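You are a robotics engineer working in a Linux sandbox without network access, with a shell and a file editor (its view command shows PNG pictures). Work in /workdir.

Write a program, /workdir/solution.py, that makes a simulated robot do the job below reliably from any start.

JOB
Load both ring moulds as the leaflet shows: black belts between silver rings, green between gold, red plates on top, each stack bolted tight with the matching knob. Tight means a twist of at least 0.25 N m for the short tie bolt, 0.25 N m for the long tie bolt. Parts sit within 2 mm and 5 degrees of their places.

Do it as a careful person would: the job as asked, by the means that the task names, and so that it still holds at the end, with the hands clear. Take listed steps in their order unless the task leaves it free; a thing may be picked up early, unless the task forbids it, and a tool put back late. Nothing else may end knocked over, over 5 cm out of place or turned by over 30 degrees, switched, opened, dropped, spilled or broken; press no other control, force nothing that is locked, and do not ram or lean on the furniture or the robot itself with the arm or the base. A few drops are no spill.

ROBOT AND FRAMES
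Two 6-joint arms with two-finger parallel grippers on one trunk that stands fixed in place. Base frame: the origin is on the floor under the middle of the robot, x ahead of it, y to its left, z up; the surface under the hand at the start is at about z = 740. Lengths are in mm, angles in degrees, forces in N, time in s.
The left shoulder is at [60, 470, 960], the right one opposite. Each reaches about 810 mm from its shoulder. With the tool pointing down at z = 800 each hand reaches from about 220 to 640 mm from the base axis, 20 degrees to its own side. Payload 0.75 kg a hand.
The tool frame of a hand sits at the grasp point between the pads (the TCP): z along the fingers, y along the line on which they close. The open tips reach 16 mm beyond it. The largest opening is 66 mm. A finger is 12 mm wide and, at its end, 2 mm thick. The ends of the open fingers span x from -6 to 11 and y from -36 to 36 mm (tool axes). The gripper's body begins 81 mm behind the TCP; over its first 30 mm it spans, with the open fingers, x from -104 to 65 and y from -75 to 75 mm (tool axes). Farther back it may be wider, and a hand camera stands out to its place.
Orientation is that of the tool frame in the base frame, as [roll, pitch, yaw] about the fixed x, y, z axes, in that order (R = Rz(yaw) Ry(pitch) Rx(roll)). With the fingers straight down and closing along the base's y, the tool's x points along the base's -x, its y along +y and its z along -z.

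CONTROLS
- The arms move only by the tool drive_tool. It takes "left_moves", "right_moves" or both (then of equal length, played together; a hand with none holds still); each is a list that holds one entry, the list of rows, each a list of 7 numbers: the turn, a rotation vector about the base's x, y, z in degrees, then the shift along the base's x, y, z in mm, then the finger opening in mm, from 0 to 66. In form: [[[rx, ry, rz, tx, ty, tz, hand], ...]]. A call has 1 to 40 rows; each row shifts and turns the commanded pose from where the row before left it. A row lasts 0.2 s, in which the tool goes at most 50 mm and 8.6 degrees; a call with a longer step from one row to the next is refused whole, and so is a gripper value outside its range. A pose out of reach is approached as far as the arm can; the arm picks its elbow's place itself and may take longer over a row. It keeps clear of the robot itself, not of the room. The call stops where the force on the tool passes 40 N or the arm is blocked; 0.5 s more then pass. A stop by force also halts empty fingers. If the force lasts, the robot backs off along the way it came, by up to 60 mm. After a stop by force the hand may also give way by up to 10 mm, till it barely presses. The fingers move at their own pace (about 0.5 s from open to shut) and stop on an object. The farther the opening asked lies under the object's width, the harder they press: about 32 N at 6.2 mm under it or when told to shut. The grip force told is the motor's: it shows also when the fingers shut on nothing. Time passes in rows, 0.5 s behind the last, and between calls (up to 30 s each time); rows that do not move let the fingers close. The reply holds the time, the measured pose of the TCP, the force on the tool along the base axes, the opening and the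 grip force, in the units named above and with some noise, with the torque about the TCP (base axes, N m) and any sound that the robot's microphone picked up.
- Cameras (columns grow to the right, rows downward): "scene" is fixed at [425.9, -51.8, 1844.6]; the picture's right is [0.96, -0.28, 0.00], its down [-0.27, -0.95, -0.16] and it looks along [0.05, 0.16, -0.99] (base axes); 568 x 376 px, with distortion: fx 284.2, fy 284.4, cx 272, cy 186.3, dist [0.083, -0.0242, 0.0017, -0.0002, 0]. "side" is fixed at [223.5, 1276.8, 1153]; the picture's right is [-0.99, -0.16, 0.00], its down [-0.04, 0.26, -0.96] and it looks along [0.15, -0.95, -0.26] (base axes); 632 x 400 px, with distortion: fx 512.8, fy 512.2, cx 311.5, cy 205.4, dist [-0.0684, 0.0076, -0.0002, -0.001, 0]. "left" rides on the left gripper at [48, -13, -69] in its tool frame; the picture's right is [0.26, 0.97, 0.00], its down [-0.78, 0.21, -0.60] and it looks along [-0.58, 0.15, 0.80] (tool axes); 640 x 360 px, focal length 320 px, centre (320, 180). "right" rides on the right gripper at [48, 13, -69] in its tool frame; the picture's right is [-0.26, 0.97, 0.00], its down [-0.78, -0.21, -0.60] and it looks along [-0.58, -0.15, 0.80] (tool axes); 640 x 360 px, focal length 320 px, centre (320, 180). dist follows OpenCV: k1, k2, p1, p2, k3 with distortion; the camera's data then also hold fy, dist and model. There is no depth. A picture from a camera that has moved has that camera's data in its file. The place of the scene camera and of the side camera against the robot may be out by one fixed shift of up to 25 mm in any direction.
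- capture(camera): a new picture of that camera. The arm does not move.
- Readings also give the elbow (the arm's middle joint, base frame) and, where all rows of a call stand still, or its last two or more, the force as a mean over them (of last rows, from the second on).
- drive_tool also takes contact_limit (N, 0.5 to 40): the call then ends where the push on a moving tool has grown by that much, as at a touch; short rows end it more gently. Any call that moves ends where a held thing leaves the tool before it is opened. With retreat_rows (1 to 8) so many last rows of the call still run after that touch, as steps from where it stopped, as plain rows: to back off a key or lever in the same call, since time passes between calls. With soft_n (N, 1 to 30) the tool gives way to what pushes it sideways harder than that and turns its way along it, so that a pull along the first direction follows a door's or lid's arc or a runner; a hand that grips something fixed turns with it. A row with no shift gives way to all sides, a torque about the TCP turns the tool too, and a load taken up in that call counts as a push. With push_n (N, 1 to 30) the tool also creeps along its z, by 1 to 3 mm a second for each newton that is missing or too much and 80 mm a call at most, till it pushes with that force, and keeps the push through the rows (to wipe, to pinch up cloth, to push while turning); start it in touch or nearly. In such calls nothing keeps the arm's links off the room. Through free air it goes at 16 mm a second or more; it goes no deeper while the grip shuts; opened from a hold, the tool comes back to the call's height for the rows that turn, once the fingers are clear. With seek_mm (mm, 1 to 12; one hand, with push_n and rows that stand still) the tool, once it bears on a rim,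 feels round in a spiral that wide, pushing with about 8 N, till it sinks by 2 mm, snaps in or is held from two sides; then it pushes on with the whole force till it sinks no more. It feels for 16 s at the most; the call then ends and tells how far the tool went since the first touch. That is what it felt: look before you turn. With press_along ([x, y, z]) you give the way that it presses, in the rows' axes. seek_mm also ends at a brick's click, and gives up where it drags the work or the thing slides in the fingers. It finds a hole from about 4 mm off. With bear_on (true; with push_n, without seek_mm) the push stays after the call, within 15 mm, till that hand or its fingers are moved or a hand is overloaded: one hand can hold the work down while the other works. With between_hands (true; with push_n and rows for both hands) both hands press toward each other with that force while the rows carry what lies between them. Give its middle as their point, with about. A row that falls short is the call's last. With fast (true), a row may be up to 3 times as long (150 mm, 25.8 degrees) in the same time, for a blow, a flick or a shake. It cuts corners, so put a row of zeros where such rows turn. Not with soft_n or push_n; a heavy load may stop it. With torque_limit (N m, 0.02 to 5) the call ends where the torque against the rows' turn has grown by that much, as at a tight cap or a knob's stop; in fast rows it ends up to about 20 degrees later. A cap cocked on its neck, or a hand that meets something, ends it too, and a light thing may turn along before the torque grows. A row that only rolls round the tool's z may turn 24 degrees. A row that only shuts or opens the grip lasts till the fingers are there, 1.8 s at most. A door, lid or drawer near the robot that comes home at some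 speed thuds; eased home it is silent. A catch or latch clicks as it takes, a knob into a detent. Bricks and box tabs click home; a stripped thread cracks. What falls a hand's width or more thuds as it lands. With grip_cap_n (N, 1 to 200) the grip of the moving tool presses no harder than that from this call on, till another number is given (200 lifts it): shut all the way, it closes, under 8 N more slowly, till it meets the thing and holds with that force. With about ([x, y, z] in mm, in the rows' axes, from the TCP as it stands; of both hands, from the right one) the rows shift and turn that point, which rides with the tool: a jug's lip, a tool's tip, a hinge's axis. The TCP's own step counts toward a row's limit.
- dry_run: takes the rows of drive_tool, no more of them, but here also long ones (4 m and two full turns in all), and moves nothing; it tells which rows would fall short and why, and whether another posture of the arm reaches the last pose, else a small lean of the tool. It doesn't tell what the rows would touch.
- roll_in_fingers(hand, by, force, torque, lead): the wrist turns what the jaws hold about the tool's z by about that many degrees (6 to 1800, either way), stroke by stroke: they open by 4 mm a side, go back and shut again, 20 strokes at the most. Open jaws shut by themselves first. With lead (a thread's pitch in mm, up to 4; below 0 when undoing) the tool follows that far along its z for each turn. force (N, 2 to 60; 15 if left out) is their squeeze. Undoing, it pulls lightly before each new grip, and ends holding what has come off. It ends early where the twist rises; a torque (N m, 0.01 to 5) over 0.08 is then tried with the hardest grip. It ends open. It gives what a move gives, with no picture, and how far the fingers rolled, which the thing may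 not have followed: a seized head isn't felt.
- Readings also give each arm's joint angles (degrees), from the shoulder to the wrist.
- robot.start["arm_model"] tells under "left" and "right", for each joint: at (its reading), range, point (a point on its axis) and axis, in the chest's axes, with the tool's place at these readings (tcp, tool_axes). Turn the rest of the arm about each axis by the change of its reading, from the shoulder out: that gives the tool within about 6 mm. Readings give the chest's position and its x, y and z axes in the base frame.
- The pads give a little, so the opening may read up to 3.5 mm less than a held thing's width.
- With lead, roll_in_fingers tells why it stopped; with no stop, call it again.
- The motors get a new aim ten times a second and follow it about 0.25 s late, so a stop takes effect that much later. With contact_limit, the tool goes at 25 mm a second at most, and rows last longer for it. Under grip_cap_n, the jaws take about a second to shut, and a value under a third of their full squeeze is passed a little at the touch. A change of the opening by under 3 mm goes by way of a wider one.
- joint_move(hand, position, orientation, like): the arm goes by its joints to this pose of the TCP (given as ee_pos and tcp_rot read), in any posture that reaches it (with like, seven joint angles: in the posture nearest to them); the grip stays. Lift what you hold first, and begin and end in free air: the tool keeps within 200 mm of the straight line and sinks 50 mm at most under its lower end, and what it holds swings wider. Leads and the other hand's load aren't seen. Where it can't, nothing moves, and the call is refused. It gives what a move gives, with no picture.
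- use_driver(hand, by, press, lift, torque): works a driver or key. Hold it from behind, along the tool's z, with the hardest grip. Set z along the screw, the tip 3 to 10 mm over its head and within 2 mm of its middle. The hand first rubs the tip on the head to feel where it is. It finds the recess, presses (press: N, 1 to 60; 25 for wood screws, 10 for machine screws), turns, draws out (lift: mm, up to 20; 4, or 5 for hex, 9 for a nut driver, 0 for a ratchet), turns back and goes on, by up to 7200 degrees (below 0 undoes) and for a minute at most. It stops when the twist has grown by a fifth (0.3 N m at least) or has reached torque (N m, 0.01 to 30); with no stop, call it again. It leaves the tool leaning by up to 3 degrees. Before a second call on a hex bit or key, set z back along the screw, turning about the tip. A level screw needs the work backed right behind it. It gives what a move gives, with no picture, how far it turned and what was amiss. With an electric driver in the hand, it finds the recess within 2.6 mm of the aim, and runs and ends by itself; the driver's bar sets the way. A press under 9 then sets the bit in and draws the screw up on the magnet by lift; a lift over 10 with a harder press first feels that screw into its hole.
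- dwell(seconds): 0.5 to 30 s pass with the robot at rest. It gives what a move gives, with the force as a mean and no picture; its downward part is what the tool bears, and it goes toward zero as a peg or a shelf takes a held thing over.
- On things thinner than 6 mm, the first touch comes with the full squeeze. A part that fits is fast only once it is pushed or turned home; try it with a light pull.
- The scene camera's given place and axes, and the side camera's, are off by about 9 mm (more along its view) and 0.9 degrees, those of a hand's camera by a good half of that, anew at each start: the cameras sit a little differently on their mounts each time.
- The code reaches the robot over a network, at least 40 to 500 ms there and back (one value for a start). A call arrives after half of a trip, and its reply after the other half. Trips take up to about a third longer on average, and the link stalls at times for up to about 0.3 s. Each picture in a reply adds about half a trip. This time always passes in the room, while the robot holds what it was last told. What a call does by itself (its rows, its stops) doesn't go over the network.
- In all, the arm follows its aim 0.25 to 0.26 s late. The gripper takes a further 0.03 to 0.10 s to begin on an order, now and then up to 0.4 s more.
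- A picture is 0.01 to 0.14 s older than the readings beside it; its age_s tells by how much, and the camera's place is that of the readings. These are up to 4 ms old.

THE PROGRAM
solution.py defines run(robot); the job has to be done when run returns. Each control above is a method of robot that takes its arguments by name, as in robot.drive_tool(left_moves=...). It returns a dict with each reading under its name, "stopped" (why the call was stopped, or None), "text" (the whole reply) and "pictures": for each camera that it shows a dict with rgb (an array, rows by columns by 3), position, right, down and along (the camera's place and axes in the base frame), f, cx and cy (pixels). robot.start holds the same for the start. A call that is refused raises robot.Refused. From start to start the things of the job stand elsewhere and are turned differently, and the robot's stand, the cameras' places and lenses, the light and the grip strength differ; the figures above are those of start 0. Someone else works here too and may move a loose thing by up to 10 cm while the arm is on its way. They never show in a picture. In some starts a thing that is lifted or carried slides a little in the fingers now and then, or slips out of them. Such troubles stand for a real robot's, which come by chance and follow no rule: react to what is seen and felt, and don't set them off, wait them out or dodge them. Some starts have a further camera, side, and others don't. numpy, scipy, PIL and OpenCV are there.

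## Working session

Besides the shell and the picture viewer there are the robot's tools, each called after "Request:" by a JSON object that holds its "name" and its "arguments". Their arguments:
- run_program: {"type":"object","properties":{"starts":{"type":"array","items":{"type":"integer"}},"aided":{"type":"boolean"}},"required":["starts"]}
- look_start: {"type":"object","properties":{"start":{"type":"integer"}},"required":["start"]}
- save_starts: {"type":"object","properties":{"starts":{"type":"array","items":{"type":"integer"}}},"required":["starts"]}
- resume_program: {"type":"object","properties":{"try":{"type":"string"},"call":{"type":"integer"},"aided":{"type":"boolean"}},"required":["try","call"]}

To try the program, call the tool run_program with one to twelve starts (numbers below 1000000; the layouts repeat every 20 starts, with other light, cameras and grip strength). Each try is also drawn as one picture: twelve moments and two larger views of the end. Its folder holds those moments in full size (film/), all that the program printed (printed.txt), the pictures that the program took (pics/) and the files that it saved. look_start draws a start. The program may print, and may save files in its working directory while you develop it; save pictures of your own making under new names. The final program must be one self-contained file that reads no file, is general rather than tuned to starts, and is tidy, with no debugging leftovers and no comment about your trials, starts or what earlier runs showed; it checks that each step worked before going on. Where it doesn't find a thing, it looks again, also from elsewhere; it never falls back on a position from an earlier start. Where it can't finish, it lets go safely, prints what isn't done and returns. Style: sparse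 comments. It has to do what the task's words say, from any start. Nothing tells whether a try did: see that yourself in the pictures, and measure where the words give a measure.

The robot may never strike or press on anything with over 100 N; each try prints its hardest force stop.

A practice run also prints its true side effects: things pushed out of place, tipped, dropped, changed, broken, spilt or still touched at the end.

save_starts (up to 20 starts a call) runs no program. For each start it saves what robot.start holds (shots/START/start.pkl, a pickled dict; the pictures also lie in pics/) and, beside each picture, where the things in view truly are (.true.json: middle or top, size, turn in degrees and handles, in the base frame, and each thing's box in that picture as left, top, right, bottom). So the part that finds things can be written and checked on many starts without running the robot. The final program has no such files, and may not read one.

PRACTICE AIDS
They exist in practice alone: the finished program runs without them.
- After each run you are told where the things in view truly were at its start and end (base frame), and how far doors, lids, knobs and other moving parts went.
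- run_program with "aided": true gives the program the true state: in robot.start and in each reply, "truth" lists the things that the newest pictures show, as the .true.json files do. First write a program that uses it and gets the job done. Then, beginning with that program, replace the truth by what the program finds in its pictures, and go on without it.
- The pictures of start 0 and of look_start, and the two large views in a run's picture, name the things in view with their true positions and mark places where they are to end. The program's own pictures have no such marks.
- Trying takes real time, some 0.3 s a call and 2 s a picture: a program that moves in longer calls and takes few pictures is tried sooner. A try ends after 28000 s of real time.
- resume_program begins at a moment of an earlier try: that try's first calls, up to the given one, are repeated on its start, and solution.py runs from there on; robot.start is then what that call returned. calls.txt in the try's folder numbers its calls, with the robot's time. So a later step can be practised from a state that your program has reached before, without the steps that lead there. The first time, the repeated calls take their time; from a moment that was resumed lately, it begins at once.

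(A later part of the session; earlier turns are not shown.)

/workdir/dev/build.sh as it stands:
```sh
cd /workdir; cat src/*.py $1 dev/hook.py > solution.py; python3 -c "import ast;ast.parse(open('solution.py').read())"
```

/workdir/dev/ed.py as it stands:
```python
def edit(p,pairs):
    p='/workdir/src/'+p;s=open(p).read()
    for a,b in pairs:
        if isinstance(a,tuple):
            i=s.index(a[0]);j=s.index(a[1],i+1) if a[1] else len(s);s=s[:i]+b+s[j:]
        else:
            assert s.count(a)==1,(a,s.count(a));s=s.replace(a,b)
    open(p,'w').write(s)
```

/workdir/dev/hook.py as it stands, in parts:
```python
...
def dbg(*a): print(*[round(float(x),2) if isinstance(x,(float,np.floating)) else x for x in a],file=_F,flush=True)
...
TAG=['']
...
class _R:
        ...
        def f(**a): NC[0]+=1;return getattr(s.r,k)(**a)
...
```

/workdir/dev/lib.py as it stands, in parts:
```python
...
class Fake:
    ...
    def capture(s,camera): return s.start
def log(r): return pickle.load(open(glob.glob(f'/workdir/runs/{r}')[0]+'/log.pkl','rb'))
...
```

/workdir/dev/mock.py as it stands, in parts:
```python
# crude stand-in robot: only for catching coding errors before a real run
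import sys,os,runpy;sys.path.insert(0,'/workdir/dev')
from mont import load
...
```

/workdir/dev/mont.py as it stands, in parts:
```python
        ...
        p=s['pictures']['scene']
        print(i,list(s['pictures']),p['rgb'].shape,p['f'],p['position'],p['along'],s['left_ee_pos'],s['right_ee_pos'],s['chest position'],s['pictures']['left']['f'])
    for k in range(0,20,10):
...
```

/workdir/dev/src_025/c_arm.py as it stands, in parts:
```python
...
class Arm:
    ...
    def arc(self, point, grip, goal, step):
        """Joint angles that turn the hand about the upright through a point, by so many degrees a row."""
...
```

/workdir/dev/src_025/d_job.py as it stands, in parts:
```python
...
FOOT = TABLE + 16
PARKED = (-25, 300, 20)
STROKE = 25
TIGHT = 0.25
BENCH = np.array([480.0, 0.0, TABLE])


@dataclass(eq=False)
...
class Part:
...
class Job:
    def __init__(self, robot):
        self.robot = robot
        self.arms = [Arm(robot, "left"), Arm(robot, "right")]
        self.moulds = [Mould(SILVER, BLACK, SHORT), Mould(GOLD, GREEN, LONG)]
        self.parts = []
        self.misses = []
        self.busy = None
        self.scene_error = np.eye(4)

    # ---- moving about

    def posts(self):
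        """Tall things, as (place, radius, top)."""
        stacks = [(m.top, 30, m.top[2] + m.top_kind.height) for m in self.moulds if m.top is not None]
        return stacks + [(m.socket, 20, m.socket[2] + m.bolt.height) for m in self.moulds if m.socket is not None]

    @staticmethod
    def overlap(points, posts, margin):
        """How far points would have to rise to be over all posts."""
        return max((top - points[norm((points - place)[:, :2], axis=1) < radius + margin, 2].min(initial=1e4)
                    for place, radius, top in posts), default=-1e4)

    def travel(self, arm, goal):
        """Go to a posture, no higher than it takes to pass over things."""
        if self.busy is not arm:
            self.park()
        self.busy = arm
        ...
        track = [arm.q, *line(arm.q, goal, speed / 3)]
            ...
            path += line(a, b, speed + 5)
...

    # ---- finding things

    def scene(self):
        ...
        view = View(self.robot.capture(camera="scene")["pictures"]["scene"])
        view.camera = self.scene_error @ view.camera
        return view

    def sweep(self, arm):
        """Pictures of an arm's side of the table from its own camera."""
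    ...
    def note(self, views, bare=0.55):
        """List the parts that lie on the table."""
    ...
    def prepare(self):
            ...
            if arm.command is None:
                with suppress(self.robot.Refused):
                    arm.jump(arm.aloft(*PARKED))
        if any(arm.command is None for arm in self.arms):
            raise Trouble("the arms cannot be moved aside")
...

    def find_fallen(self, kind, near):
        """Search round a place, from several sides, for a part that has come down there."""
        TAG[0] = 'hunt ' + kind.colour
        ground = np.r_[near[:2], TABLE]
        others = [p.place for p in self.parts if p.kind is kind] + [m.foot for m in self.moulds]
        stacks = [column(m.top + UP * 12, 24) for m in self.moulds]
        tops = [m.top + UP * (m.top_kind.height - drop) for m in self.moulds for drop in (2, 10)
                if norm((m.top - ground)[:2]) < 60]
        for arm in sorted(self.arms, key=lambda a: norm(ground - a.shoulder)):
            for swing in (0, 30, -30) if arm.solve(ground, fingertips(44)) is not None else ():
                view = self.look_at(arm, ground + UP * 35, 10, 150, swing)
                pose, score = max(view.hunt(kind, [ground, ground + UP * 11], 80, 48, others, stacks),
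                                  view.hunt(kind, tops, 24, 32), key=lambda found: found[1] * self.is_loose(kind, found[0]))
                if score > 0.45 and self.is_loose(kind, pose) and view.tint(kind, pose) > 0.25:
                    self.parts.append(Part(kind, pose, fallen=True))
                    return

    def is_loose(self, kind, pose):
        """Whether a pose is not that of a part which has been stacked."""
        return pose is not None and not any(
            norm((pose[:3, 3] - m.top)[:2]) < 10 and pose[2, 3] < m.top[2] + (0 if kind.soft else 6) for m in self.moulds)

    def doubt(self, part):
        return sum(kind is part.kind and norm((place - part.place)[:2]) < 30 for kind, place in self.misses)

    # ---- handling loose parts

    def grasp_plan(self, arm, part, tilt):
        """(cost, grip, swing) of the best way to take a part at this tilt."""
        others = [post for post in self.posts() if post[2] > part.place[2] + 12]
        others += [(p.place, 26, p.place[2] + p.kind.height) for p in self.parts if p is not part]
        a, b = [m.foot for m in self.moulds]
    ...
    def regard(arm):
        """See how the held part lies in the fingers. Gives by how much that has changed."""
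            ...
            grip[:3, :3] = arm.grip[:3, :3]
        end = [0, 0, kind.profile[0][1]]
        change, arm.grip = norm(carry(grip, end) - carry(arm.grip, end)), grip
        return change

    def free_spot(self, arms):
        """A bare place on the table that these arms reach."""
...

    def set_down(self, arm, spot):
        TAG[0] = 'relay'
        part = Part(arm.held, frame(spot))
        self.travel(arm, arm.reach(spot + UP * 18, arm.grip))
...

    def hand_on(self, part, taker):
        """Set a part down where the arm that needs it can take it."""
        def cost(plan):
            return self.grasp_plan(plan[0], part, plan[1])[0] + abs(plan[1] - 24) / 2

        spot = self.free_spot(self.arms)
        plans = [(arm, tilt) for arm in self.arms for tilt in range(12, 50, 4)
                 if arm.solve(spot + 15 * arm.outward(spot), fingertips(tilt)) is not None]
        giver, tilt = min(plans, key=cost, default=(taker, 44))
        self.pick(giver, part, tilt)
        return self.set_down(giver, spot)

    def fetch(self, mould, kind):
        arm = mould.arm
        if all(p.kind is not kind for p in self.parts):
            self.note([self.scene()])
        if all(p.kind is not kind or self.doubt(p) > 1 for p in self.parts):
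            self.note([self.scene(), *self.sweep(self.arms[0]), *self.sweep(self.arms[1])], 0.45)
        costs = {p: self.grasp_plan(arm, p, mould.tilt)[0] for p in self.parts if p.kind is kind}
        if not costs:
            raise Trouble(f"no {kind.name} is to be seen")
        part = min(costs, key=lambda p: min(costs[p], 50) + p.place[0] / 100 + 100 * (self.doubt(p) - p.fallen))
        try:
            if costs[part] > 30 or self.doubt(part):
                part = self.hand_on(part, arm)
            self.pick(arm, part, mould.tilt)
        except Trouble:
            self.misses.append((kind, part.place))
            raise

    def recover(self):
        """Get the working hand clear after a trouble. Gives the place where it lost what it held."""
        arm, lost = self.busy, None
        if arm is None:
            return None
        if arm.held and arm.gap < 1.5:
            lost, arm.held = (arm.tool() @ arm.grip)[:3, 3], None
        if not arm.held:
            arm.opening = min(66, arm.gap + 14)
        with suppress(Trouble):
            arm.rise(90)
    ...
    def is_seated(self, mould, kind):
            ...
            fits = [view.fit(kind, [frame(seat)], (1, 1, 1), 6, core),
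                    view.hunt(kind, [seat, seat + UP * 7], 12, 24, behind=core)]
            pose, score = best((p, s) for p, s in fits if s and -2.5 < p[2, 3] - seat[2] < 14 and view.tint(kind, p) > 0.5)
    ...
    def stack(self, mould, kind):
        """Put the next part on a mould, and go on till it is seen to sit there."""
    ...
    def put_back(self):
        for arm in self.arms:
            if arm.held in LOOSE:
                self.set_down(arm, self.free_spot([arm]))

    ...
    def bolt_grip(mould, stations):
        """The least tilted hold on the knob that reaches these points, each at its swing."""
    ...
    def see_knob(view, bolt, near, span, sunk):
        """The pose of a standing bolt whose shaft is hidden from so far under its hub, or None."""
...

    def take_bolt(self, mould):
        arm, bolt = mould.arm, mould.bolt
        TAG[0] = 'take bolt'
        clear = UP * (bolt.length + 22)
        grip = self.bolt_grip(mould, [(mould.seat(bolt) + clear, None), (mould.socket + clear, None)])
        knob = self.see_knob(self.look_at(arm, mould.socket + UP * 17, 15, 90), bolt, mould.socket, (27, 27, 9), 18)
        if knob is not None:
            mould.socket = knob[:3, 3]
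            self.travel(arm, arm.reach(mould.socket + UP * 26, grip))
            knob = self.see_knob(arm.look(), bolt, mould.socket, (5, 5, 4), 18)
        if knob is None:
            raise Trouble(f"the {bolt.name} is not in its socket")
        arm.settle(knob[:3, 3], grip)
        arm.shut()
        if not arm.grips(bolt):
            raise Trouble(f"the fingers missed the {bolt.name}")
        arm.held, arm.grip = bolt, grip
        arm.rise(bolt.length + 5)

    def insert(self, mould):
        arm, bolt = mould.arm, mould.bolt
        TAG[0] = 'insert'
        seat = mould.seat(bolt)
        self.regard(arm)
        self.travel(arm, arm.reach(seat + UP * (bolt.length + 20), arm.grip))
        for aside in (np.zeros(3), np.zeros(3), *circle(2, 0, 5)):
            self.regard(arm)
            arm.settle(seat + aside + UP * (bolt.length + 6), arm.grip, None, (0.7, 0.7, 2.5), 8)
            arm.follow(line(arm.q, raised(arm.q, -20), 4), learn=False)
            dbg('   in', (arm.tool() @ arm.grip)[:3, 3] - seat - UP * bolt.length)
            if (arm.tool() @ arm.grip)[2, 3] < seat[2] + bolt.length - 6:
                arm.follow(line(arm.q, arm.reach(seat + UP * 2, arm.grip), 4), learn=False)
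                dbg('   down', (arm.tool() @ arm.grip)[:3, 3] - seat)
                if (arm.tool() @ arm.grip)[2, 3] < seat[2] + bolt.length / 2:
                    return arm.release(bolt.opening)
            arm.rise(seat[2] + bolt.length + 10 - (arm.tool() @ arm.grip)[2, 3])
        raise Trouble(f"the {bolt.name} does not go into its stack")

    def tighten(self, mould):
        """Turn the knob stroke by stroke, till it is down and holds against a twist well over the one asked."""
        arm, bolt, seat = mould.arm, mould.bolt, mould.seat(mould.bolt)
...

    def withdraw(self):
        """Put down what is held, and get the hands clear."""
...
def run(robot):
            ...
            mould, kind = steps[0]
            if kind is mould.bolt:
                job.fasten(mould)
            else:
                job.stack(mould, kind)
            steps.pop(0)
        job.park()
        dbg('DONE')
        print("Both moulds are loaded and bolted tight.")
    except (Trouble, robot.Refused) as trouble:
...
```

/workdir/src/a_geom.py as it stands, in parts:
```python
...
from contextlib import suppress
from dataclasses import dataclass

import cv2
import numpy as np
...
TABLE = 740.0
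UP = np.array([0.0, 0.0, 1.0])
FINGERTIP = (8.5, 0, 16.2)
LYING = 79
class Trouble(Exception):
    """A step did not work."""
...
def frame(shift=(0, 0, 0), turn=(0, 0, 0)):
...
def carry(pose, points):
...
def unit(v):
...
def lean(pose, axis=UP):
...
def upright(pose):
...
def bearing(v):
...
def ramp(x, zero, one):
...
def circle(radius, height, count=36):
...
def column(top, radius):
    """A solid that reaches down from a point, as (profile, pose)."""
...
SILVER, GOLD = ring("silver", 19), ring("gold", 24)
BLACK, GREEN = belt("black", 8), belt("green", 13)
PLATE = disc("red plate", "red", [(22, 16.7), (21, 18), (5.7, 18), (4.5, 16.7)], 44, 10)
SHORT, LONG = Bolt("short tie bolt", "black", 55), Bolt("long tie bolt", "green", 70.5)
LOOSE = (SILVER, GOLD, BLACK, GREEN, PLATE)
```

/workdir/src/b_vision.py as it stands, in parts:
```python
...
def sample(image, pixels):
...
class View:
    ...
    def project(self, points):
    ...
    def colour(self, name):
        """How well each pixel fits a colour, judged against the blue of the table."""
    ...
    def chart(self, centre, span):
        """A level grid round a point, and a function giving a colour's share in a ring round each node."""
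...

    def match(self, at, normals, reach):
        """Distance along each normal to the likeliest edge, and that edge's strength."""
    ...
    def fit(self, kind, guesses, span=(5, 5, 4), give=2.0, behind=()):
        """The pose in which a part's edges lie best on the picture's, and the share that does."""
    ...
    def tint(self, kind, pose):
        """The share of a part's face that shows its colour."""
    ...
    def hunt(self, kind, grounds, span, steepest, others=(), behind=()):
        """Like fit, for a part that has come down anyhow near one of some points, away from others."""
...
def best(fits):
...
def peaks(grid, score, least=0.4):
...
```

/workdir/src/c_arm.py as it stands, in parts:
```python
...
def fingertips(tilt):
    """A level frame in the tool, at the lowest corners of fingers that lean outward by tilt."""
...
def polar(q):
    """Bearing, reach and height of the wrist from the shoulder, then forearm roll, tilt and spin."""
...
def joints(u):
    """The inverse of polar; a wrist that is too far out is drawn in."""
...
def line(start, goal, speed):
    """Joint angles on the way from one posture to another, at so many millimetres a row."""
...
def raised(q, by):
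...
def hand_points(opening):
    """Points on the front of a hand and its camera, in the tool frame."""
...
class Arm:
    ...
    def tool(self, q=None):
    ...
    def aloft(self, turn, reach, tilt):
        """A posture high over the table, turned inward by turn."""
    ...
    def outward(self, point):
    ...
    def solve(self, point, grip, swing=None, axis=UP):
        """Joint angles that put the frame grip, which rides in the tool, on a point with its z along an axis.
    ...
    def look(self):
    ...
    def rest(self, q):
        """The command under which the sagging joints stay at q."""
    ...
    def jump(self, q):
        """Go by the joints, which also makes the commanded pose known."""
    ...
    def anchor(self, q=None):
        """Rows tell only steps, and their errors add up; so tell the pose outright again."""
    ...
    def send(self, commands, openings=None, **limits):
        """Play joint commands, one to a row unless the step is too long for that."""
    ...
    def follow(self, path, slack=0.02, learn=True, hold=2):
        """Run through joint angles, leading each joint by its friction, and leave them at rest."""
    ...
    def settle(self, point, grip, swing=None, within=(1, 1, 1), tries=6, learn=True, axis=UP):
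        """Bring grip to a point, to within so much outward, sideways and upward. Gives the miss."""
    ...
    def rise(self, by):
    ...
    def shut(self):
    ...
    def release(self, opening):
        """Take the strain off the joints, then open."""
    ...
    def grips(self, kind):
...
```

View /tmp/a.png

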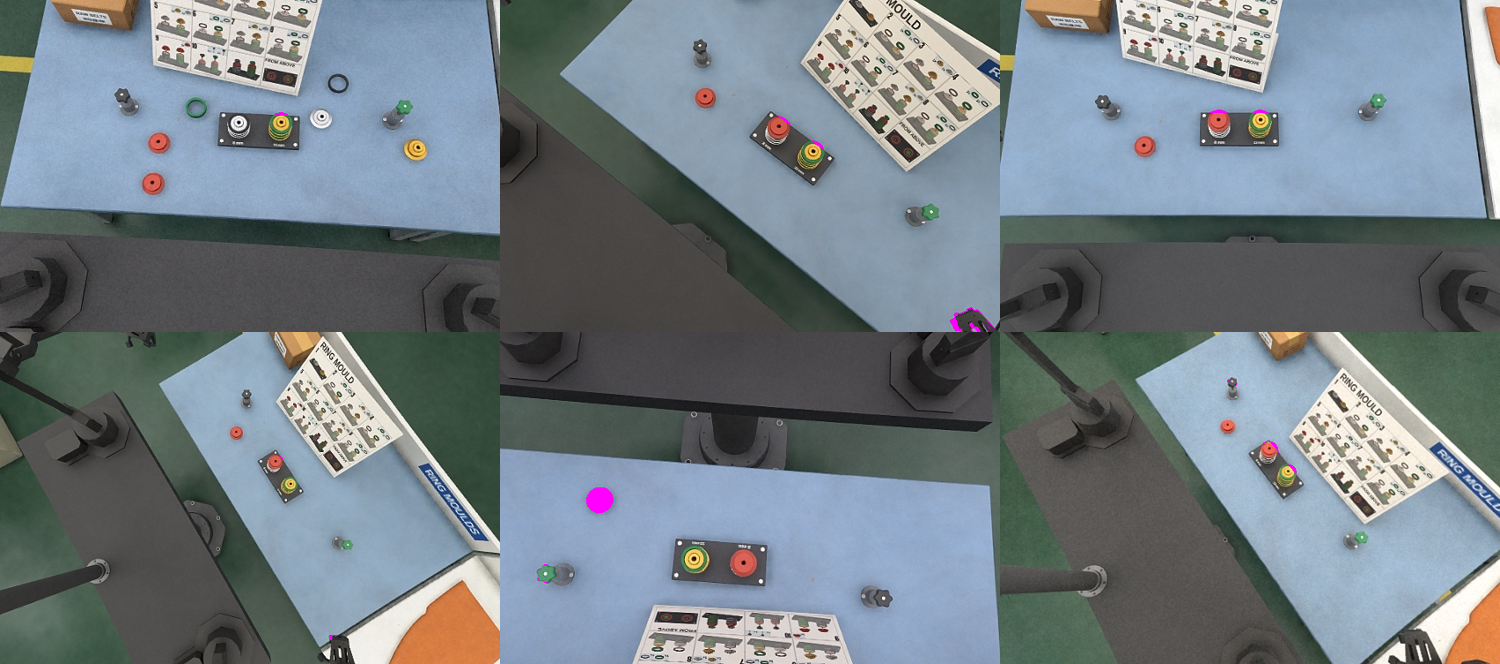

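```bash
cd /workdir/dev; cat > /tmp/p2.py <<'E'
import sys;sys.path.insert(0,'/workdir/dev')
from ed import edit
edit('b_vision.py',[
('''    def match(self, at''','''    def strays(self, bare, known):
        """Places where something not known lies on what has been bare table."""
        new = np.float32(ramp(bare - self.colour("table"), 0.4, 0.8))
        for place in known:
            cv2.fillConvexPoly(new, np.int32(self.project(place + circle(38, 5)).round()), 0)
        self.colours["new"] = new
        grid, share = self.chart(BENCH + UP * 10, 560)
        return peaks(grid, share("new", 0, 30), 0.08)

    def match(self, at'''),
])
edit('a_geom.py',[('UP = np.array([0.0, 0.0, 1.0])\n','BENCH = np.array([480.0, 0.0, TABLE])\nUP = np.array([0.0, 0.0, 1.0])\n')])
edit('d_job.py',[
('BENCH = np.array([480.0, 0.0, TABLE])\n','LAID_OUT, LAID_IN = 58, -50\n'),
('''        self.scene_error = np.eye(4)

''','''        self.scene_error = np.eye(4)
        self.bare = 0

'''),
(('    def travel(self, arm, goal):','    # ---- finding things'),'''    def way(self, arm, stations, step):
        """Postures from station to station, and the wrist's height at each that clears what stands there."""
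        load = [carry(arm.grip, circle(r, z, 12)) for r, z in arm.held.profile] if arm.held else []
        shape = np.vstack([hand_points(max(arm.gap, arm.opening)), *load])
        track = stations[:1] + [q for a, b in zip(stations, stations[1:]) for q in line(a, b, step)]
        clouds = [carry(arm.tool(q), shape) for q in track]
        need = np.array([polar(q)[2] + max(0, TABLE + 34 - c[:, 2].min(), self.overlap(c, self.posts(), 25) + 12)
                         for q, c in zip(track, clouds)])
        return track, np.minimum(np.maximum.accumulate(need), np.maximum.accumulate(need[::-1])[::-1])

    def travel(self, arm, goal):
        """Go to a posture, no higher than it takes. A load goes round tall things rather than over them."""
        if self.busy is not arm:
            self.park()
        self.busy, speed = arm, 30 if arm.held else 40
        ways = [self.way(arm, [arm.q, goal], speed / 3)]
        ends = polar(arm.q), polar(goal)
        _, reach, height = np.minimum(*ends)[:3]
        for inward in (0, 70) if arm.held else ():
            corners = [joints([u[0], max(reach - inward, 180), height, *u[3:]]) for u in ends]
            ways.append(self.way(arm, [arm.q, *corners, goal], speed / 3))
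        lowest = min(need.min() for _, need in ways)
        track, need = min(ways, key=lambda way: (way[1] - lowest + 15).sum())
        level = np.array([polar(q)[2] for q in track])
        keep = [*range(0, len(track) - 1, 3), len(track) - 1]
        corners = [raised(track[i], need[max(i - 3, 0):i + 4].max() - level[i]) for i in keep]
        path = line(arm.q, corners[0], 15) + corners[:1] if need[:4].max() > level[0] + 15 else []
        for a, b in zip(corners, corners[1:]):
            path += line(a, b, speed + 5)
        if need[-4:].max() > level[-1] + 1:
            path += line(corners[-1], goal, 20)
        arm.follow(path, hold=3)
        if norm((arm.tool() - arm.tool(goal))[:3, 3]) > 8:
            dbg('ANCHOR', (arm.tool() - arm.tool(goal))[:3, 3], polar(goal))
            arm.anchor(goal)

    def park(self):
        if self.busy:
            self.travel(self.busy, self.busy.aloft(*PARKED))
            self.busy.anchor()
        self.busy = None

    def look_at(self, arm, point, tilt, back, swing=None):
        """A picture that shows a point just under the fingertips, so far beyond them; at another tilt if need be."""
        for more in (*range(0, 40, 4), *range(-4, -32, -4)):
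            grip = fingertips(tilt + more)
            grip[:3, 3] += unit(grip[:3, 3] - arm.mount[:3, 3]) * [1, 0, 1] * back
            if arm.solve(point, grip, swing) is not None:
                break
        arm.opening = 66
        self.travel(arm, arm.reach(point, grip, swing))
        return arm.look()

'''),
('''        view.camera = self.scene_error @ view.camera
''','''        view.camera = self.scene_error @ view.camera
        self.bare = np.maximum(self.bare, view.colour("table"))
'''),
(('    def find_fallen(self','    def is_loose'),'''    def find_fallen(self, kind, near):
        """Search round a place, from several sides, for a part that has come down there, and list it."""
        TAG[0] = 'hunt ' + kind.colour
        ground, found = np.r_[near[:2], TABLE], []
        others = [p.place for p in self.parts if p.kind.colour == kind.colour] + [m.foot for m in self.moulds]
        stacks = [column(m.top + UP * 12, 24) for m in self.moulds]
        tops = [m.top + UP * (m.top_kind.height - drop) for m in self.moulds for drop in (2, 10)
                if norm((m.top - ground)[:2]) < 60]
        arms = [arm for arm in self.arms if norm(ground - arm.shoulder) < 760]
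        for arm, swing in product(sorted(arms, key=lambda a: norm(ground - a.shoulder)), (0, 30, -30)):
            view = self.look_at(arm, ground + UP * 35, 10, 150, swing)
            for side in filter(None, (kind, kind.reverse)):
                fits = view.hunt(side, [ground, ground + UP * 11], 80, 99, others, stacks), view.hunt(side, tops, 24, 37)
                found += [(Part(side, pose, fallen=True), score) for pose, score in fits
                          if self.is_loose(side, pose) and view.tint(side, pose) > 0.25]
            if best(found)[1] > 0.6:
                break
        part, score = best(found)
        if score > 0.45:
            dbg('FOUND', part.kind.name, part.place, lean(part.pose), score)
            self.parts.append(part)
        return score > 0.45

    def find_stray(self, kind):
        """Search for a part wherever something lies that isn't listed, and round the moulds."""
        known = [p.place for p in self.parts] + [place for place, _, _ in self.posts()]
        places = self.scene().strays(self.bare, known)[:4] + [m.foot for m in self.moulds]
        dbg('strays', *places)
        return any(self.find_fallen(kind, place) for place in places)

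'''),
('''        return sum(kind is part.kind and norm''','''        """How often a part could not be taken where it is."""
        return sum(kind is part.kind and norm'''),
(('    def grasp_plan(self','    @staticmethod\n    def regard'),'''    def grasp_cost(self, arm, part, q):
        """How near the hand comes to other things, and the arm to its limits, when it takes a part so."""
        if q is None:
            return np.inf
        others = [post for post in self.posts() if post[2] > part.place[2] + 12]
        others += [(p.place, 26, p.place[2] + p.kind.height) for p in self.parts if p is not part]
        a, b = [m.foot for m in self.moulds]
        others += [(a + t * (b - a), 44, FOOT - 4) for t in np.linspace(-0.2, 1.2, 5)]
        cloud = carry(arm.tool(q), hand_points(part.kind.opening))
        cost = sum(20 * (self.overlap(cloud, others, m) > -m / 2) for m in (-8, -4, 0, 4, 8, 12))
        cost += 100 * (cloud[:, 2].min() < min(TABLE, part.place[2]) - 2)
        return cost + 4 * max(0, 42 - q[2]) + 10 * max(0, q[1] - 68)

    def grasp_plan(self, arm, part, tilt):
        """(cost, grip, swing) of the best way to take a part at this tilt."""
        plans = []
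        for side, swing in product((1, -1) if part.kind.soft else (1,), (None, 20, -20, 35, -35, 55, -55)):
            grip = part.kind.grip(tilt, side * arm.side)
            cost = self.grasp_cost(arm, part, arm.solve(part.place, grip, swing, part.pose[:3, 2]))
            plans.append((cost + abs(swing or 0) / 4 + (side < 0), grip, swing))
            if plans[-1][0] < 5:
                break
        return min(plans, key=lambda plan: plan[0])

    def locate(self, part, pose, score):
        if score < 0.35:
            self.parts.remove(part)
            raise Trouble(f"the {part.kind.name} is not where it was")
        part.pose = pose if lean(pose) > 3 else upright(pose)

    def seize(self, arm, part, grip):
        arm.shut()
        dbg('   gap', arm.gap, arm.reply[arm.hand + '_grip_force'])
        if not arm.grips(part.kind):
            raise Trouble(f"the fingers missed the {part.kind.name}")
        arm.held, arm.grip = part.kind, grip
        self.parts = [p for p in self.parts if p is not part]

    def pick(self, arm, part, tilt):
        kind = part.kind
        TAG[0] = 'pick ' + kind.colour
        view = self.look_at(arm, part.place + UP * 12, min(tilt, 28), 60)
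        guesses = [part.pose] + [frame(p) for p in view.spot(kind, part.place, 26)[:1]]
        pose, score = view.fit(kind, guesses, (9, 9, 7), 4)
        if kind.reverse and score < 0.65:
            other, better = view.fit(kind.reverse, guesses, (9, 9, 7), 4)
            if better > max(score + 0.1, 0.5):
                part.kind, part.pose, part.fallen = kind.reverse, other, True
                raise Trouble(f"the {kind.name} lies the other way up")
        self.locate(part, pose, score)
        cost, grip, swing = self.grasp_plan(arm, part, tilt)
        dbg(arm.hand, 'pick', kind.name, part.place, 'tilt', tilt, 'cost', cost, swing, 't', arm.reply['clock'])
        if cost == np.inf:
            raise Trouble(f"the {kind.name} is out of reach")
        axis, arm.opening = part.pose[:3, 2], kind.opening
        self.travel(arm, arm.reach(part.place + axis * 15, grip, swing, axis))
        pose, score = arm.look().fit(kind, [part.pose], (4, 4, 3))
        if not 0.2 < score < 0.45:
            self.locate(part, pose, score)
        arm.settle(part.place + UP * 0.3, grip, swing, (1.5, 1.5, 0.8), axis=axis)
        self.seize(arm, part, grip)

'''),
('''        end = [0, 0, kind.profile[0][1]]
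        change, arm.grip = norm(carry(grip, end) - carry(arm.grip, end)), grip
''','''        change, arm.grip = norm((grip - arm.grip)[:3, 3]), grip
'''),
(('    def free_spot(self','    def set_down'),'''    def free_spot(self, *holds):
        """A bare place on the table with room for hands, each given as (arm, tilt)."""
        grid, share = self.scene().chart(BENCH, 560)
        crowding = np.float32(3000 * np.maximum(0, 0.99 - share("table", 0, 48, 1)))
        for place, _, _ in self.posts():
            crowding += 3 * np.maximum(0, 115 - norm((grid - place)[..., :2], axis=-1))
        cost, wrists = crowding + 0.2 * np.maximum(0, 400 - grid[..., 0]), []
        for arm, tilt in holds:
            wrists.append(norm((grid - arm.shoulder)[..., :2], axis=-1) - 215 * np.sin(np.radians(tilt)))
            for behind in (95,) if tilt > 50 else (-50, -140) if tilt < -30 else ():
                cost += 0.3 * sample(crowding, (grid - behind * arm.outward(grid) - grid[0, 0])[..., 1::-1] / 2)
        far, near = np.max(wrists, 0), np.min(wrists, 0)
        cost += np.maximum(far, 483) + 10 * np.maximum(0, far - 570) + 2 * np.maximum(0, 290 - near)
        dbg('free', cost.min(), grid[np.unravel_index(cost.argmin(), cost.shape)])
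        return grid[np.unravel_index(cost.argmin(), cost.shape)]

'''),
('part = Part(arm.held, frame(spot))','part = Part(arm.held, frame(spot), fallen=arm.held not in LOOSE)'),
(('    def hand_on(self','    def recover(self'),'''    def hand_on(self, part, taker):
        """Set a part down where the taker, an (arm, tilt), can get at it."""
        giver = min(product(self.arms, range(12, 50, 4)),
                    key=lambda hold: self.grasp_plan(hold[0], part, hold[1])[0] + abs(hold[1] - 24) / 2)
        spot = self.free_spot(giver, taker)
        self.pick(giver[0], part, giver[1])
        return self.set_down(giver[0], spot)

    def turn_over(self, arm, part):
        """Swing an upturned part by its rim till it leans the right way, and let it settle on the table."""
        if self.grasp_plan(arm, part, LAID_OUT)[0] > 4 or norm(part.place - arm.shoulder) < 450:
            part = self.hand_on(part, (arm, LAID_OUT))
        spot, grip = self.free_spot((arm, LAID_IN)), frame(part.kind.pinch, (0, 180 + LAID_IN, 0))
        self.pick(arm, part, LAID_OUT)
        TAG[0] = 'turn over'
        self.travel(arm, arm.reach(spot + UP * 48, grip))
        arm.settle(spot + UP * 31, grip, None, (6, 6, 1.5), 2, learn=False)
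        arm.release(66)
        arm.rise(50)
        self.find_fallen(part.kind.reverse, spot)

    def topple(self, part):
        """Tip over a belt that stands on its tread."""
        TAG[0] = 'topple'
        arm = min(self.arms, key=lambda a: norm(part.place - a.shoulder))
        grip = fingertips(np.interp(norm((part.place - arm.shoulder)[:2]), [560, 710], [16, 44]))
        push = 36 * unit(part.pose[:3, 2] * [1, 1, 0])
        top = carry(part.pose, UP * part.kind.height / 2) + UP * 12

        def cost(point):
            return self.grasp_cost(arm, part, arm.solve(point, grip))

        start, end = min(((top + s * push, top - s * push / 2) for s in (1, -1)), key=lambda ends: sum(map(cost, ends)))
        self.parts.remove(part)
        arm.opening = 4
        self.travel(arm, arm.reach(start + UP * 35, grip))
        arm.follow(line(arm.q, arm.reach(start, grip), 8), learn=False)
        arm.follow(line(arm.q, arm.reach(end, grip), 5), learn=False)
        arm.rise(40)
        self.find_fallen(part.kind, end)

    def choose(self, mould, kind):
        """The part of a kind that is best taken next; looks about for it if need be."""
        def listed(doubts=np.inf):
            return [p for p in self.parts if kind in (p.kind, p.kind.reverse) and self.doubt(p) < doubts]

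        if not listed():
            self.note([self.scene()])
        if not listed(2) and not self.find_stray(kind):
            self.note([self.scene(), *self.sweep(self.arms[0]), *self.sweep(self.arms[1])], 0.45)
        if not listed():
            raise Trouble(f"no {kind.name} is to be seen")
        return min(listed(), key=lambda p: (min(self.grasp_plan(mould.arm, p, mould.tilt)[0], 50) + p.place[0] / 100
                                            + 100 * (self.doubt(p) - p.fallen)))

    def fetch(self, mould, kind):
        arm = mould.arm
        for _ in range(4):
            part = self.choose(mould, kind)
            try:
                if lean(part.pose) > 55:
                    self.topple(part)
                elif part.kind is not kind:
                    self.turn_over(arm, part)
                else:
                    if self.grasp_plan(arm, part, mould.tilt)[0] > 30 or self.doubt(part):
                        part = self.hand_on(part, (arm, mould.tilt))
                    return self.pick(arm, part, mould.tilt)
            except Trouble:
                self.misses.append((part.kind, part.place))
                raise
        raise Trouble(f"the {kind.name} does not come to lie flat")

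'''),
('''        with suppress(self.robot.Refused):
            arm.jump(arm.q)
        return lost''','''        arm.anchor()
        return lost'''),
('''            if arm.held in LOOSE:
                self.set_down(arm, self.free_spot([arm]))''','''            if arm.held and not isinstance(arm.held, Bolt):
                self.set_down(arm, self.free_spot((arm, lean(arm.grip, -UP))))'''),
('view.hunt(kind, [seat, seat + UP * 7], 12, 24, behind=core)','view.hunt(kind, [seat, seat + UP * 7], 12, 28, behind=core)'),
(('    def take_bolt(self','    def insert(self'),'''    def take_bolt(self, mould):
        """Draw a bolt from its socket. Gives whether it stood there."""
        arm, bolt = mould.arm, mould.bolt
        TAG[0] = 'take bolt'
        clear = UP * (bolt.length + 22)
        grip = self.bolt_grip(mould, [(mould.seat(bolt) + clear, None), (mould.socket + clear, None)])
        knob = self.see_knob(self.look_at(arm, mould.socket + UP * 17, 15, 90), bolt, mould.socket, (27, 27, 9), 18)
        if knob is not None:
            self.travel(arm, arm.reach(knob[:3, 3] + UP * 26, grip))
            knob = self.see_knob(arm.look(), bolt, knob[:3, 3], (5, 5, 4), 18)
        if knob is None:
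            return False
        mould.socket = knob[:3, 3]
        arm.settle(mould.socket, grip)
        self.seize(arm, Part(bolt, knob), grip)
        arm.rise(bolt.length + 5)
        return True

    def knob_plan(self, arm, part, tilt, askew):
        """(cost, arm, level frame at the knob, slant to the shaft) for taking a lying bolt at this tilt."""
        bolt, axis = part.kind, carry(frame(turn=UP * askew), part.pose[:3, 2])
        knob = carry(part.pose, bolt.grip_at)
        level = frame(turn=UP * bearing(arm.outward(knob)))[:3, :3]
        along = level @ fingertips(tilt)[:3, 2] * [-1, -1, 1]
        across = unit(np.cross(along, axis))
        grip = frame(bolt.pinch)
        grip[:3, :3] = np.array([np.cross(along, across), -across, along]) @ level
        cost = self.grasp_cost(arm, part, arm.solve(knob, grip, 0))
        slant = np.degrees(np.arccos(-along @ axis))
        return cost + abs(askew) + (40 + abs(tilt)) * (slant > 50), arm, grip, slant

    def take_lying(self, mould, part):
        """Take a fallen bolt by its knob; or lay it down with its tip toward the shoulder, so that this can be done."""
        bolt = part.kind
        TAG[0] = 'lying bolt'
        holds = [(mould.arm, -35, 0), *product(self.arms, (-12, 0, 12, 24, 36), (0, 12, -12))]
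        cost, arm, grip, slant = min((self.knob_plan(a, part, tilt, askew) for a, tilt, askew in holds),
                                     key=lambda plan: plan[0] + 30 * (plan[1] is not mould.arm))
        dbg(arm.hand, 'lying', part.place, part.pose[:3, 2], 'cost', cost, 'slant', slant)
        self.parts.remove(part)
        ready = arm is mould.arm and slant <= 50
        spot = None if ready else self.free_spot((arm, slant - LYING), (mould.arm, -35 * (arm is mould.arm)))
        arm.opening = bolt.opening
        self.travel(arm, arm.reach(carry(part.pose, bolt.grip_at) + UP * 42, grip, 0))
        pose, score = arm.look().fit(bolt, [part.pose], (7, 7, 5), 5)
        arm.settle(carry(pose if score > 0.4 else part.pose, bolt.grip_at), grip, 0, (1.5, 1.5, 1.5))
        self.seize(arm, part, bolt.grip(slant))
        if not ready:
            grip, swing = frame(bolt.pinch, (0, 180 + slant - LYING, 0)), None if slant > LYING + 12 else 0
            self.travel(arm, arm.reach(spot + UP * 40, grip, swing))
            arm.follow(line(arm.q, arm.reach(spot + UP * 15, grip, swing), 6), learn=False)
            arm.release(bolt.opening)
            arm.rise(40)
        return spot

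    def fetch_bolt(self, mould, last_seen):
        bolt = mould.bolt
        if self.take_bolt(mould):
            return
        for _ in range(5):
            if not (last_seen is not None and self.find_fallen(bolt, last_seen) or self.find_stray(bolt)):
                break
            last_seen = self.take_lying(mould, self.parts[-1])
            if mould.arm.held:
                return
        raise Trouble(f"the {bolt.name} cannot be got hold of")

'''),
(('    def tighten(self','    def withdraw'),'''    def is_inserted(self, mould):
        bolt, seat = mould.bolt, mould.seat(mould.bolt)
        view = self.look_at(mould.arm, seat + UP * 30, mould.tilt, 20)
        knob = self.see_knob(view, bolt, seat + UP * 2, (4, 4, 6), 2)
        return knob is not None and view.tint(bolt, knob) > 0.5

    @staticmethod
    def stroke(mould, centre, grip, press, limits):
        """Grip the knob and twist it once. Gives whether the twist reached its limit."""
        arm = mould.arm
        arm.follow(arm.arc(centre, grip, STROKE, 7), learn=False)
        arm.anchor()
        arm.settle(centre, grip, STROKE, (2, 3, 2), 3)
        arm.shut()
        if arm.grips(mould.bolt):
            with suppress(Trouble):
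                arm.send([arm.rest(q) for q in arm.arc(centre - UP * press, grip, -STROKE, 5)], **limits)
        stopped = arm.reply["stopped"] or ""
        dbg('   twist', arm.reply[arm.hand + "_moment"][2], 'gap', arm.gap, 'f', arm.reply[arm.hand + "_wrist_force"], stopped[:70])
        arm.release(mould.bolt.opening)
        return "torque" in stopped

    def tighten(self, mould):
        """Screw the knob down till the fingers slip on it. Gives whether it then stood a twist over the one asked."""
        arm, bolt, seat = mould.arm, mould.bolt, mould.seat(mould.bolt)
        TAG[0] = 'turn'
        grip = self.bolt_grip(mould, [(seat + UP * 4, STROKE + 2), (seat + UP * 4, -STROKE - 2)])
        arm.opening = bolt.opening
        self.travel(arm, arm.reach(seat + UP * 26, grip, 0))
        knob = self.see_knob(arm.look(), bolt, seat + UP * 2, (4, 4, 6), 2)
        if knob is not None:
            arm.settle(knob[:3, 3], grip, 0, (3, 3, 3), 2)
        stalls = 0
        for _ in range(100):
            if knob is None:
                raise Trouble(f"the {bolt.name} is not to be seen in its stack")
            testing = stalls >= 9 and stalls % 3 == 0
            sink, press = ((0, 1), (2.5, 1), (0, 7))[stalls % 3]
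            before, limits = knob, {"torque_limit": 1.15 * TIGHT} if testing else {}
            resisted = self.stroke(mould, knob[:3, 3] - UP * sink, grip, press, limits)
            knob = self.see_knob(arm.look(), bolt, before[:3, 3], (4, 4, 3), 1)
            if knob is None:
                continue
            turned = (bearing(before[:3, 0]) - bearing(knob[:3, 0]) + 3) % 60 - 3
            dbg('   stroke', knob[:3, 3] - seat, 'turned', turned, 'stalls', stalls, 'resisted', resisted)
            if turned < 1.2 * STROKE and knob[2, 3] < seat[2] + 1.5:
                stalls += 1
            if resisted and turned < 2 or stalls > 24:
                mould.top, mould.top_kind = knob[:3, 3], bolt
                arm.rise(40)
                return resisted
        raise Trouble(f"the {bolt.name} does not come tight")

    def fasten(self, mould):
        """Bolt a stack down. Gives whether the bolt has proved tight."""
        last_seen = None
        for attempt in range(6):
            try:
                if mould.arm.held or not (attempt and self.is_inserted(mould)):
                    if not mould.arm.held:
                        self.fetch_bolt(mould, last_seen)
                    self.insert(mould)
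                return self.tighten(mould)
            except Trouble as trouble:
                dbg('TROUBLE', trouble)
                last_seen = self.recover()
        raise Trouble(f"the {mould.bolt.name} could not be screwed down")

'''),
('''            if kind is mould.bolt:
                job.fasten(mould)
            else:
                job.stack(mould, kind)
''','''            if kind is not mould.bolt:
                job.stack(mould, kind)
            elif not job.fasten(mould):
                dbg('UNPROVED')
                print(f"The {kind.name} is screwed down, but the fingers slip before they prove it tight.")
'''),
('loaded and bolted tight.','loaded and bolted.'),
])
edit('a_geom.py',[('from dataclasses import dataclass\n','from dataclasses import dataclass\nfrom itertools import product\n')])
E
python3 /tmp/p2.py; sh build.sh; cat mock.py
```

```text
# crude stand-in robot: only for catching coding errors before a real run
import sys,os,runpy;sys.path.insert(0,'/workdir/dev')
from mont import load
os.makedirs('/tmp/mock',exist_ok=True);os.chdir('/tmp/mock')
class R:
    start=load(0);Refused=KeyboardInterrupt
    def __getattr__(s,k): return lambda **a: dict(s.start,stopped=None)
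runpy.run_path('/workdir/solution.py')['run'](R())
```

```bash
cd /workdir/dev; cat > /tmp/p3.py <<'E'
import sys;sys.path.insert(0,'/workdir/dev')
from ed import edit
edit('d_job.py',[
(('        level = frame(turn=UP * bearing(arm.outward(knob)))','        cost = self.grasp_cost(arm, part, arm.solve(knob'),'''        axis = carry(frame(turn=UP * (askew - bearing(arm.outward(knob)))), part.pose[:3, 2])
        along = fingertips(tilt)[2, :3]
        across, grip = unit(np.cross(axis, along)), frame(part.kind.pinch)
        grip[:3, :3] = np.cross(across, along), across, along
'''),
('''        bolt, axis = part.kind, carry(frame(turn=UP * askew), part.pose[:3, 2])
        knob = carry(part.pose, bolt.grip_at)
''','''        knob = carry(part.pose, part.kind.grip_at)
'''),
])
E
python3 /tmp/p3.py; cat > t2.py <<'E'
from lib import *
import json,time
def mk(run,step):
    S=log(run)['states'][step];job=Job(Fake());K={k.name:k for k in(*LOOSE,SHORT,LONG)};A={a.hand:a for a in job.arms}
    for a,s in zip(job.arms,S['arms']): a.__dict__.update(s);a.q=a.aloft(*PARKED)
    for m,s in zip(job.moulds,S['moulds']): m.__dict__.update(s);m.top_kind=K[m.top_kind];m.arm=A[m.arm]
    job.parts=[Part(K[k],p) for k,p in S['parts']];job.scene_error=S['err']
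    F=sorted(glob.glob(f'/workdir/runs/{run}/pics/*_scene.png'),key=lambda f:abs(int(f.split('/')[-1].split('_')[0])-S['call']))
    p=json.load(open(F[0][:-3]+'json'));p['rgb']=cv2.imread(F[0])[...,::-1]
    job.robot.capture=lambda camera:dict(pictures=dict(scene=p))
    return job
def follow(s,path,*a,**k): s.path=path;s.q=path[-1]
Arm.follow=follow;Arm.anchor=lambda s,q=None:0
if __name__=='__main__':
    job=mk('025_start14',6);L,R=job.arms
    def carry_(arm,kind,a,b,grip,g2=None):
        arm.held,arm.grip=kind,grip;arm.q=arm.reach(np.array(a,float),grip);job.busy=arm;arm.gap=kind.width;arm.opening=0;t=time.time()
        job.travel(arm,arm.reach(np.array(b,float),grip if g2 is None else g2));print(round(time.time()-t,2),*[(arm.tool(q)@grip)[:3,3].round() for q in arm.path]);arm.held=None
    carry_(R,SILVER,[528,-160,740],[376,4,758],SILVER.grip(24))
    print([m.top for m in job.moulds])
    carry_(R,GOLD,[456,-420,740],job.moulds[1].seat(GOLD)+UP*18,GOLD.grip(24))
    carry_(L,SILVER,[376,4,740],job.moulds[0].seat(SILVER)+UP*18,SILVER.grip(24))
    for run in ('025_start14','025_start8','025_start19'):
        job=mk(run,0);L,R=job.arms
        for h in ([(L,24),(R,24)],[(L,24),(L,58)],[(L,24),(R,58)],[(L,-50)],[(R,-50)],[(R,12),(R,-35)],[(R,12),(R,24)]):
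            t=time.time();s=job.free_spot(*h);print('   ',[(a.hand,t_,norm((s-a.shoulder)[:2]).round()) for a,t_ in h],round(time.time()-t,2))
    k=SILVER.reverse;a=job.free_spot((L,24),(L,58));b=job.free_spot((L,-50))
    carry_(L,k,a,b+UP*48,k.grip(58),frame(k.pinch,(0,130,0)));print(L.q)
    for pos in ([500,250],[540,130],[400,400]):
      for b in range(0,360,45):
        part=Part(SHORT,frame([*pos,756],UP*b)@frame(turn=(0,79,0)))
        holds = [(L, -35, 0), *product(job.arms, (-12, 0, 12, 24, 36), (0, 12, -12))];job.parts=[]
        (cost, arm, grip, slant),h = min(((job.knob_plan(a, part, tilt, askew),(tilt,askew)) for a, tilt, askew in holds),key=lambda plan: plan[0][0] + 30 * (plan[0][1] is not L))
        print(b,f'{cost:.0f}',arm.hand[0],h,f'{slant:.0f}',end=' | ')
      print()
E
python3 t2.py
```

```text
0.02 [ 528. -160.  751.] [ 528. -160.  763.] [ 528. -159.  774.] [ 528. -159.  774.] [ 506. -174.  774.] [ 484. -189.  774.] [ 465. -192.  774.] [ 449. -170.  774.] [ 432. -150.  774.] [ 415. -130.  774.] [ 396. -111.  774.] [376. -94. 774.] [355. -77. 774.] [333. -62. 774.] [347. -40. 774.] [362. -18. 774.] [376.   4. 774.] [376.   4. 758.]
[array([496.04,  56.98, 768.31]), array([479.84, -46.07, 773.45])]
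0.03 [ 456. -420.  751.] [ 456. -419.  763.] [ 456. -419.  774.] [ 456. -419.  774.] [ 453. -401.  774.] [ 448. -375.  774.] [ 440. -349.  774.] [ 431. -323.  774.] [ 420. -298.  774.] [ 408. -274.  774.] [ 394. -251.  774.] [ 378. -229.  774.] [ 361. -208.  774.] [ 343. -189.  774.] [ 362. -168.  774.] [ 382. -148.  774.] [ 402. -128.  779.] [ 411. -117.  794.] [ 421. -107.  810.] [441. -87. 810.] [460. -66. 810.] [480. -46. 810.]
0.02 [376.   4. 751.] [376.   4. 763.] [376.   4. 774.] [376.   4. 774.] [388.   8. 785.] [401.  12. 797.] [425.  22. 799.] [449.  32. 799.] [473.  44. 799.] [496.  57. 799.]
free 487.8 [376.   4. 740.]
    [('left', 24, np.float64(563.0)), ('right', 24, np.float64(570.0))] 0.16
free 483.0 [524. 560. 740.]
    [('left', 24, np.float64(473.0)), ('left', 58, np.float64(473.0))] 0.16
free 485.8 [386.  22. 740.]
    [('left', 24, np.float64(554.0)), ('right', 58, np.float64(590.0))] 0.15
free 487.4075821879045 [378. 484. 740.]
    [('left', -50, np.float64(318.0))] 0.15
free 487.8 [ 376. -508.  740.]
    [('right', -50, np.float64(318.0))] 0.16
free 483.0 [ 400. -560.  740.]
    [('right', 12, np.float64(352.0)), ('right', -35, np.float64(352.0))] 0.16
free 483.0 [ 418. -350.  740.]
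    [('right', 12, np.float64(378.0)), ('right', 24, np.float64(378.0))] 0.13
free 501.8 [306. -44. 740.]
    [('left', 24, np.float64(570.0)), ('right', 24, np.float64(492.0))] 0.13
free 483.0 [526. 548. 740.]
    [('left', 24, np.float64(472.0)), ('left', 58, np.float64(472.0))] 0.15
free 501.8 [306. -44. 740.]
    [('left', 24, np.float64(570.0)), ('right', 58, np.float64(492.0))] 0.15
free 487.4 [378. 458. 740.]
    [('left', -50, np.float64(318.0))] 0.15
free 488.1232842185993 [ 376. -510.  740.]
    [('right', -50, np.float64(319.0))] 0.15
free 483.0 [ 400. -560.  740.]
    [('right', 12, np.float64(352.0)), ('right', -35, np.float64(352.0))] 0.16
free 483.0 [ 428. -560.  740.]
    [('right', 12, np.float64(379.0)), ('right', 24, np.float64(379.0))] 0.13
free 486.60712009183254 [384.   0. 740.]
    [('left', 24, np.float64(571.0)), ('right', 24, np.float64(571.0))] 0.13
free 483.0 [524. 560. 740.]
    [('left', 24, np.float64(473.0)), ('left', 58, np.float64(473.0))] 0.16
free 483.0 [440.  52. 740.]
    [('left', 24, np.float64(565.0)), ('right', 58, np.float64(646.0))] 0.16
free 490.2995552705803 [382. 470. 740.]
    [('left', -50, np.float64(322.0))] 0.15
free 497.0143500825887 [ 386. -518.  740.]
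    [('right', -50, np.float64(330.0))] 0.15
free 483.0 [ 400. -560.  740.]
    [('right', 12, np.float64(352.0)), ('right', -35, np.float64(352.0))] 0.17
free 483.0 [ 400. -244.  740.]
    [('right', 12, np.float64(408.0)), ('right', 24, np.float64(408.0))] 0.13
free 483.0 [524. 560. 740.]
free 490.2995552705803 [382. 470. 740.]
0.02 [524. 560. 753.] [524. 559. 766.] [524. 559. 780.] [524. 559. 793.] [524. 559. 806.] [524. 558. 819.] [524. 558. 819.] [522. 553. 815.] [518. 548. 812.] [513. 542. 810.] [507. 537. 805.] [500. 531. 803.] [492. 525. 801.] [483. 520. 797.] [474. 515. 794.] [464. 510. 794.] [454. 505. 792.] [444. 501. 792.] [433. 496. 794.] [423. 492. 797.] [414. 488. 802.] [405. 485. 809.] [396. 482. 815.] [388. 479. 821.] [381. 476. 830.] [376. 473. 834.] [371. 471. 840.] [368. 469. 846.] [368. 469. 829.] [368. 469. 811.] [368. 469. 793.]
[ 1.66 47.13 84.77 -2.63 98.1  -2.54]
0 40 l (0, 0) 79 | 45 40 l (0, 0) 79 | 90 40 l (0, 0) 79 | 135 40 l (0, 0) 79 | 180 40 l (0, 0) 79 | 225 40 l (0, 0) 79 | 270 40 l (0, 0) 79 | 315 40 l (0, 0) 79 | 
0 52 l (12, 0) 89 | 45 52 l (12, 0) 82 | 90 40 l (0, 0) 79 | 135 40 l (0, 0) 79 | 180 40 l (0, 0) 79 | 225 43 l (0, 0) 79 | 270 52 l (12, 0) 86 | 315 52 l (12, 0) 91 | 
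0 0 l (-35, 0) 45 | 45 40 l (0, 0) 79 | 90 40 l (0, 0) 79 | 135 40 l (0, 0) 79 | 180 40 l (0, 0) 79 | 225 40 l (0, 0) 79 | 270 40 l (0, 0) 79 | 315 40 l (0, 0) 79 | 
```

```bash
cd /workdir/dev; python3 - <<'E'
from ed import edit
edit('d_job.py',[("cost, wrists = crowding + 0.2 * np.maximum(0, 400 - grid[..., 0]), []","cost, wrists = crowding + 0.2 * np.maximum(0, 400 - grid[..., 0]) + 0.02 * abs(grid[..., 1]), []")])
E
cat > /tmp/e3.py <<'E'
def run(robot):
    job=Job(robot);job.prepare();rng=np.random.default_rng(int(abs(robot.start['left_ee_pos'][0])*10))
    def shot(tag):
        for c in ('side','scene'):
            with suppress(Exception): robot.capture(camera=c);break
        dbg('SHOT',tag,NC[0])
    def upset(m,kind,t0,t1,h):
        arm=m.arm;part=job.choose(m,kind)
        if job.grasp_plan(arm,part,t0)[0]>4 or norm(part.place-arm.shoulder)<450: part=job.hand_on(part,(arm,58))
        spot=job.free_spot((arm,-50));job.pick(arm,part,t0);grip=frame(FINGERTIP,(0,180+t1,0))
        job.travel(arm,arm.reach(spot+UP*50,grip));arm.settle(spot+UP*h,grip,None,(6,6,1.5),2,learn=False)
        arm.release(kind.opening+(0 if kind.soft else 28));arm.follow(line(arm.q,arm.reach(spot+UP*(h+14)+28*arm.outward(spot),grip),5),learn=False);arm.rise(50)
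        return spot
    def tries(f,name):
        for i in range(3):
            try: f();dbg('R ok',name,i);return True
            except Trouble as e: dbg('TROUBLE',e);job.recover();job.put_back();job.note([job.scene()])
        dbg('R FAIL',name)
    a,b=job.moulds
    for m,kind in [((a,SILVER),(b,GREEN)),((b,GOLD),(a,BLACK)),((a,PLATE),(b,GREEN))][rng.integers(3)]:
        try: spot=upset(m,kind,*((44,-46,30) if kind.soft else (50,-50,33)))
        except Trouble as e: dbg('TROUBLE upset',e);job.recover();job.put_back();job.note([job.scene()]);continue
        dbg('R upset',kind.name,job.find_fallen(kind,spot))
        if tries(lambda:job.fetch(m,kind),kind.name): job.put_back()
    m=job.moulds[rng.integers(2)];arm=m.arm;last=None;job.fetch_bolt(m,None)
    for t in (.55,.35):
        job.regard(arm);last=m.socket+t*(m.foot-m.socket);last[2]=TABLE+m.bolt.length+45
        job.travel(arm,arm.reach(last,arm.grip));arm.release(54);arm.rise(30)
        if not tries(lambda:job.fetch_bolt(m,last),m.bolt.name): break
    if arm.held:
        job.regard(arm);job.travel(arm,arm.reach(m.foot+UP*(m.bolt.length+60),arm.grip));job.regard(arm);shot('held')
E
sh build.sh /tmp/e3.py
```

```text
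(no output)
```

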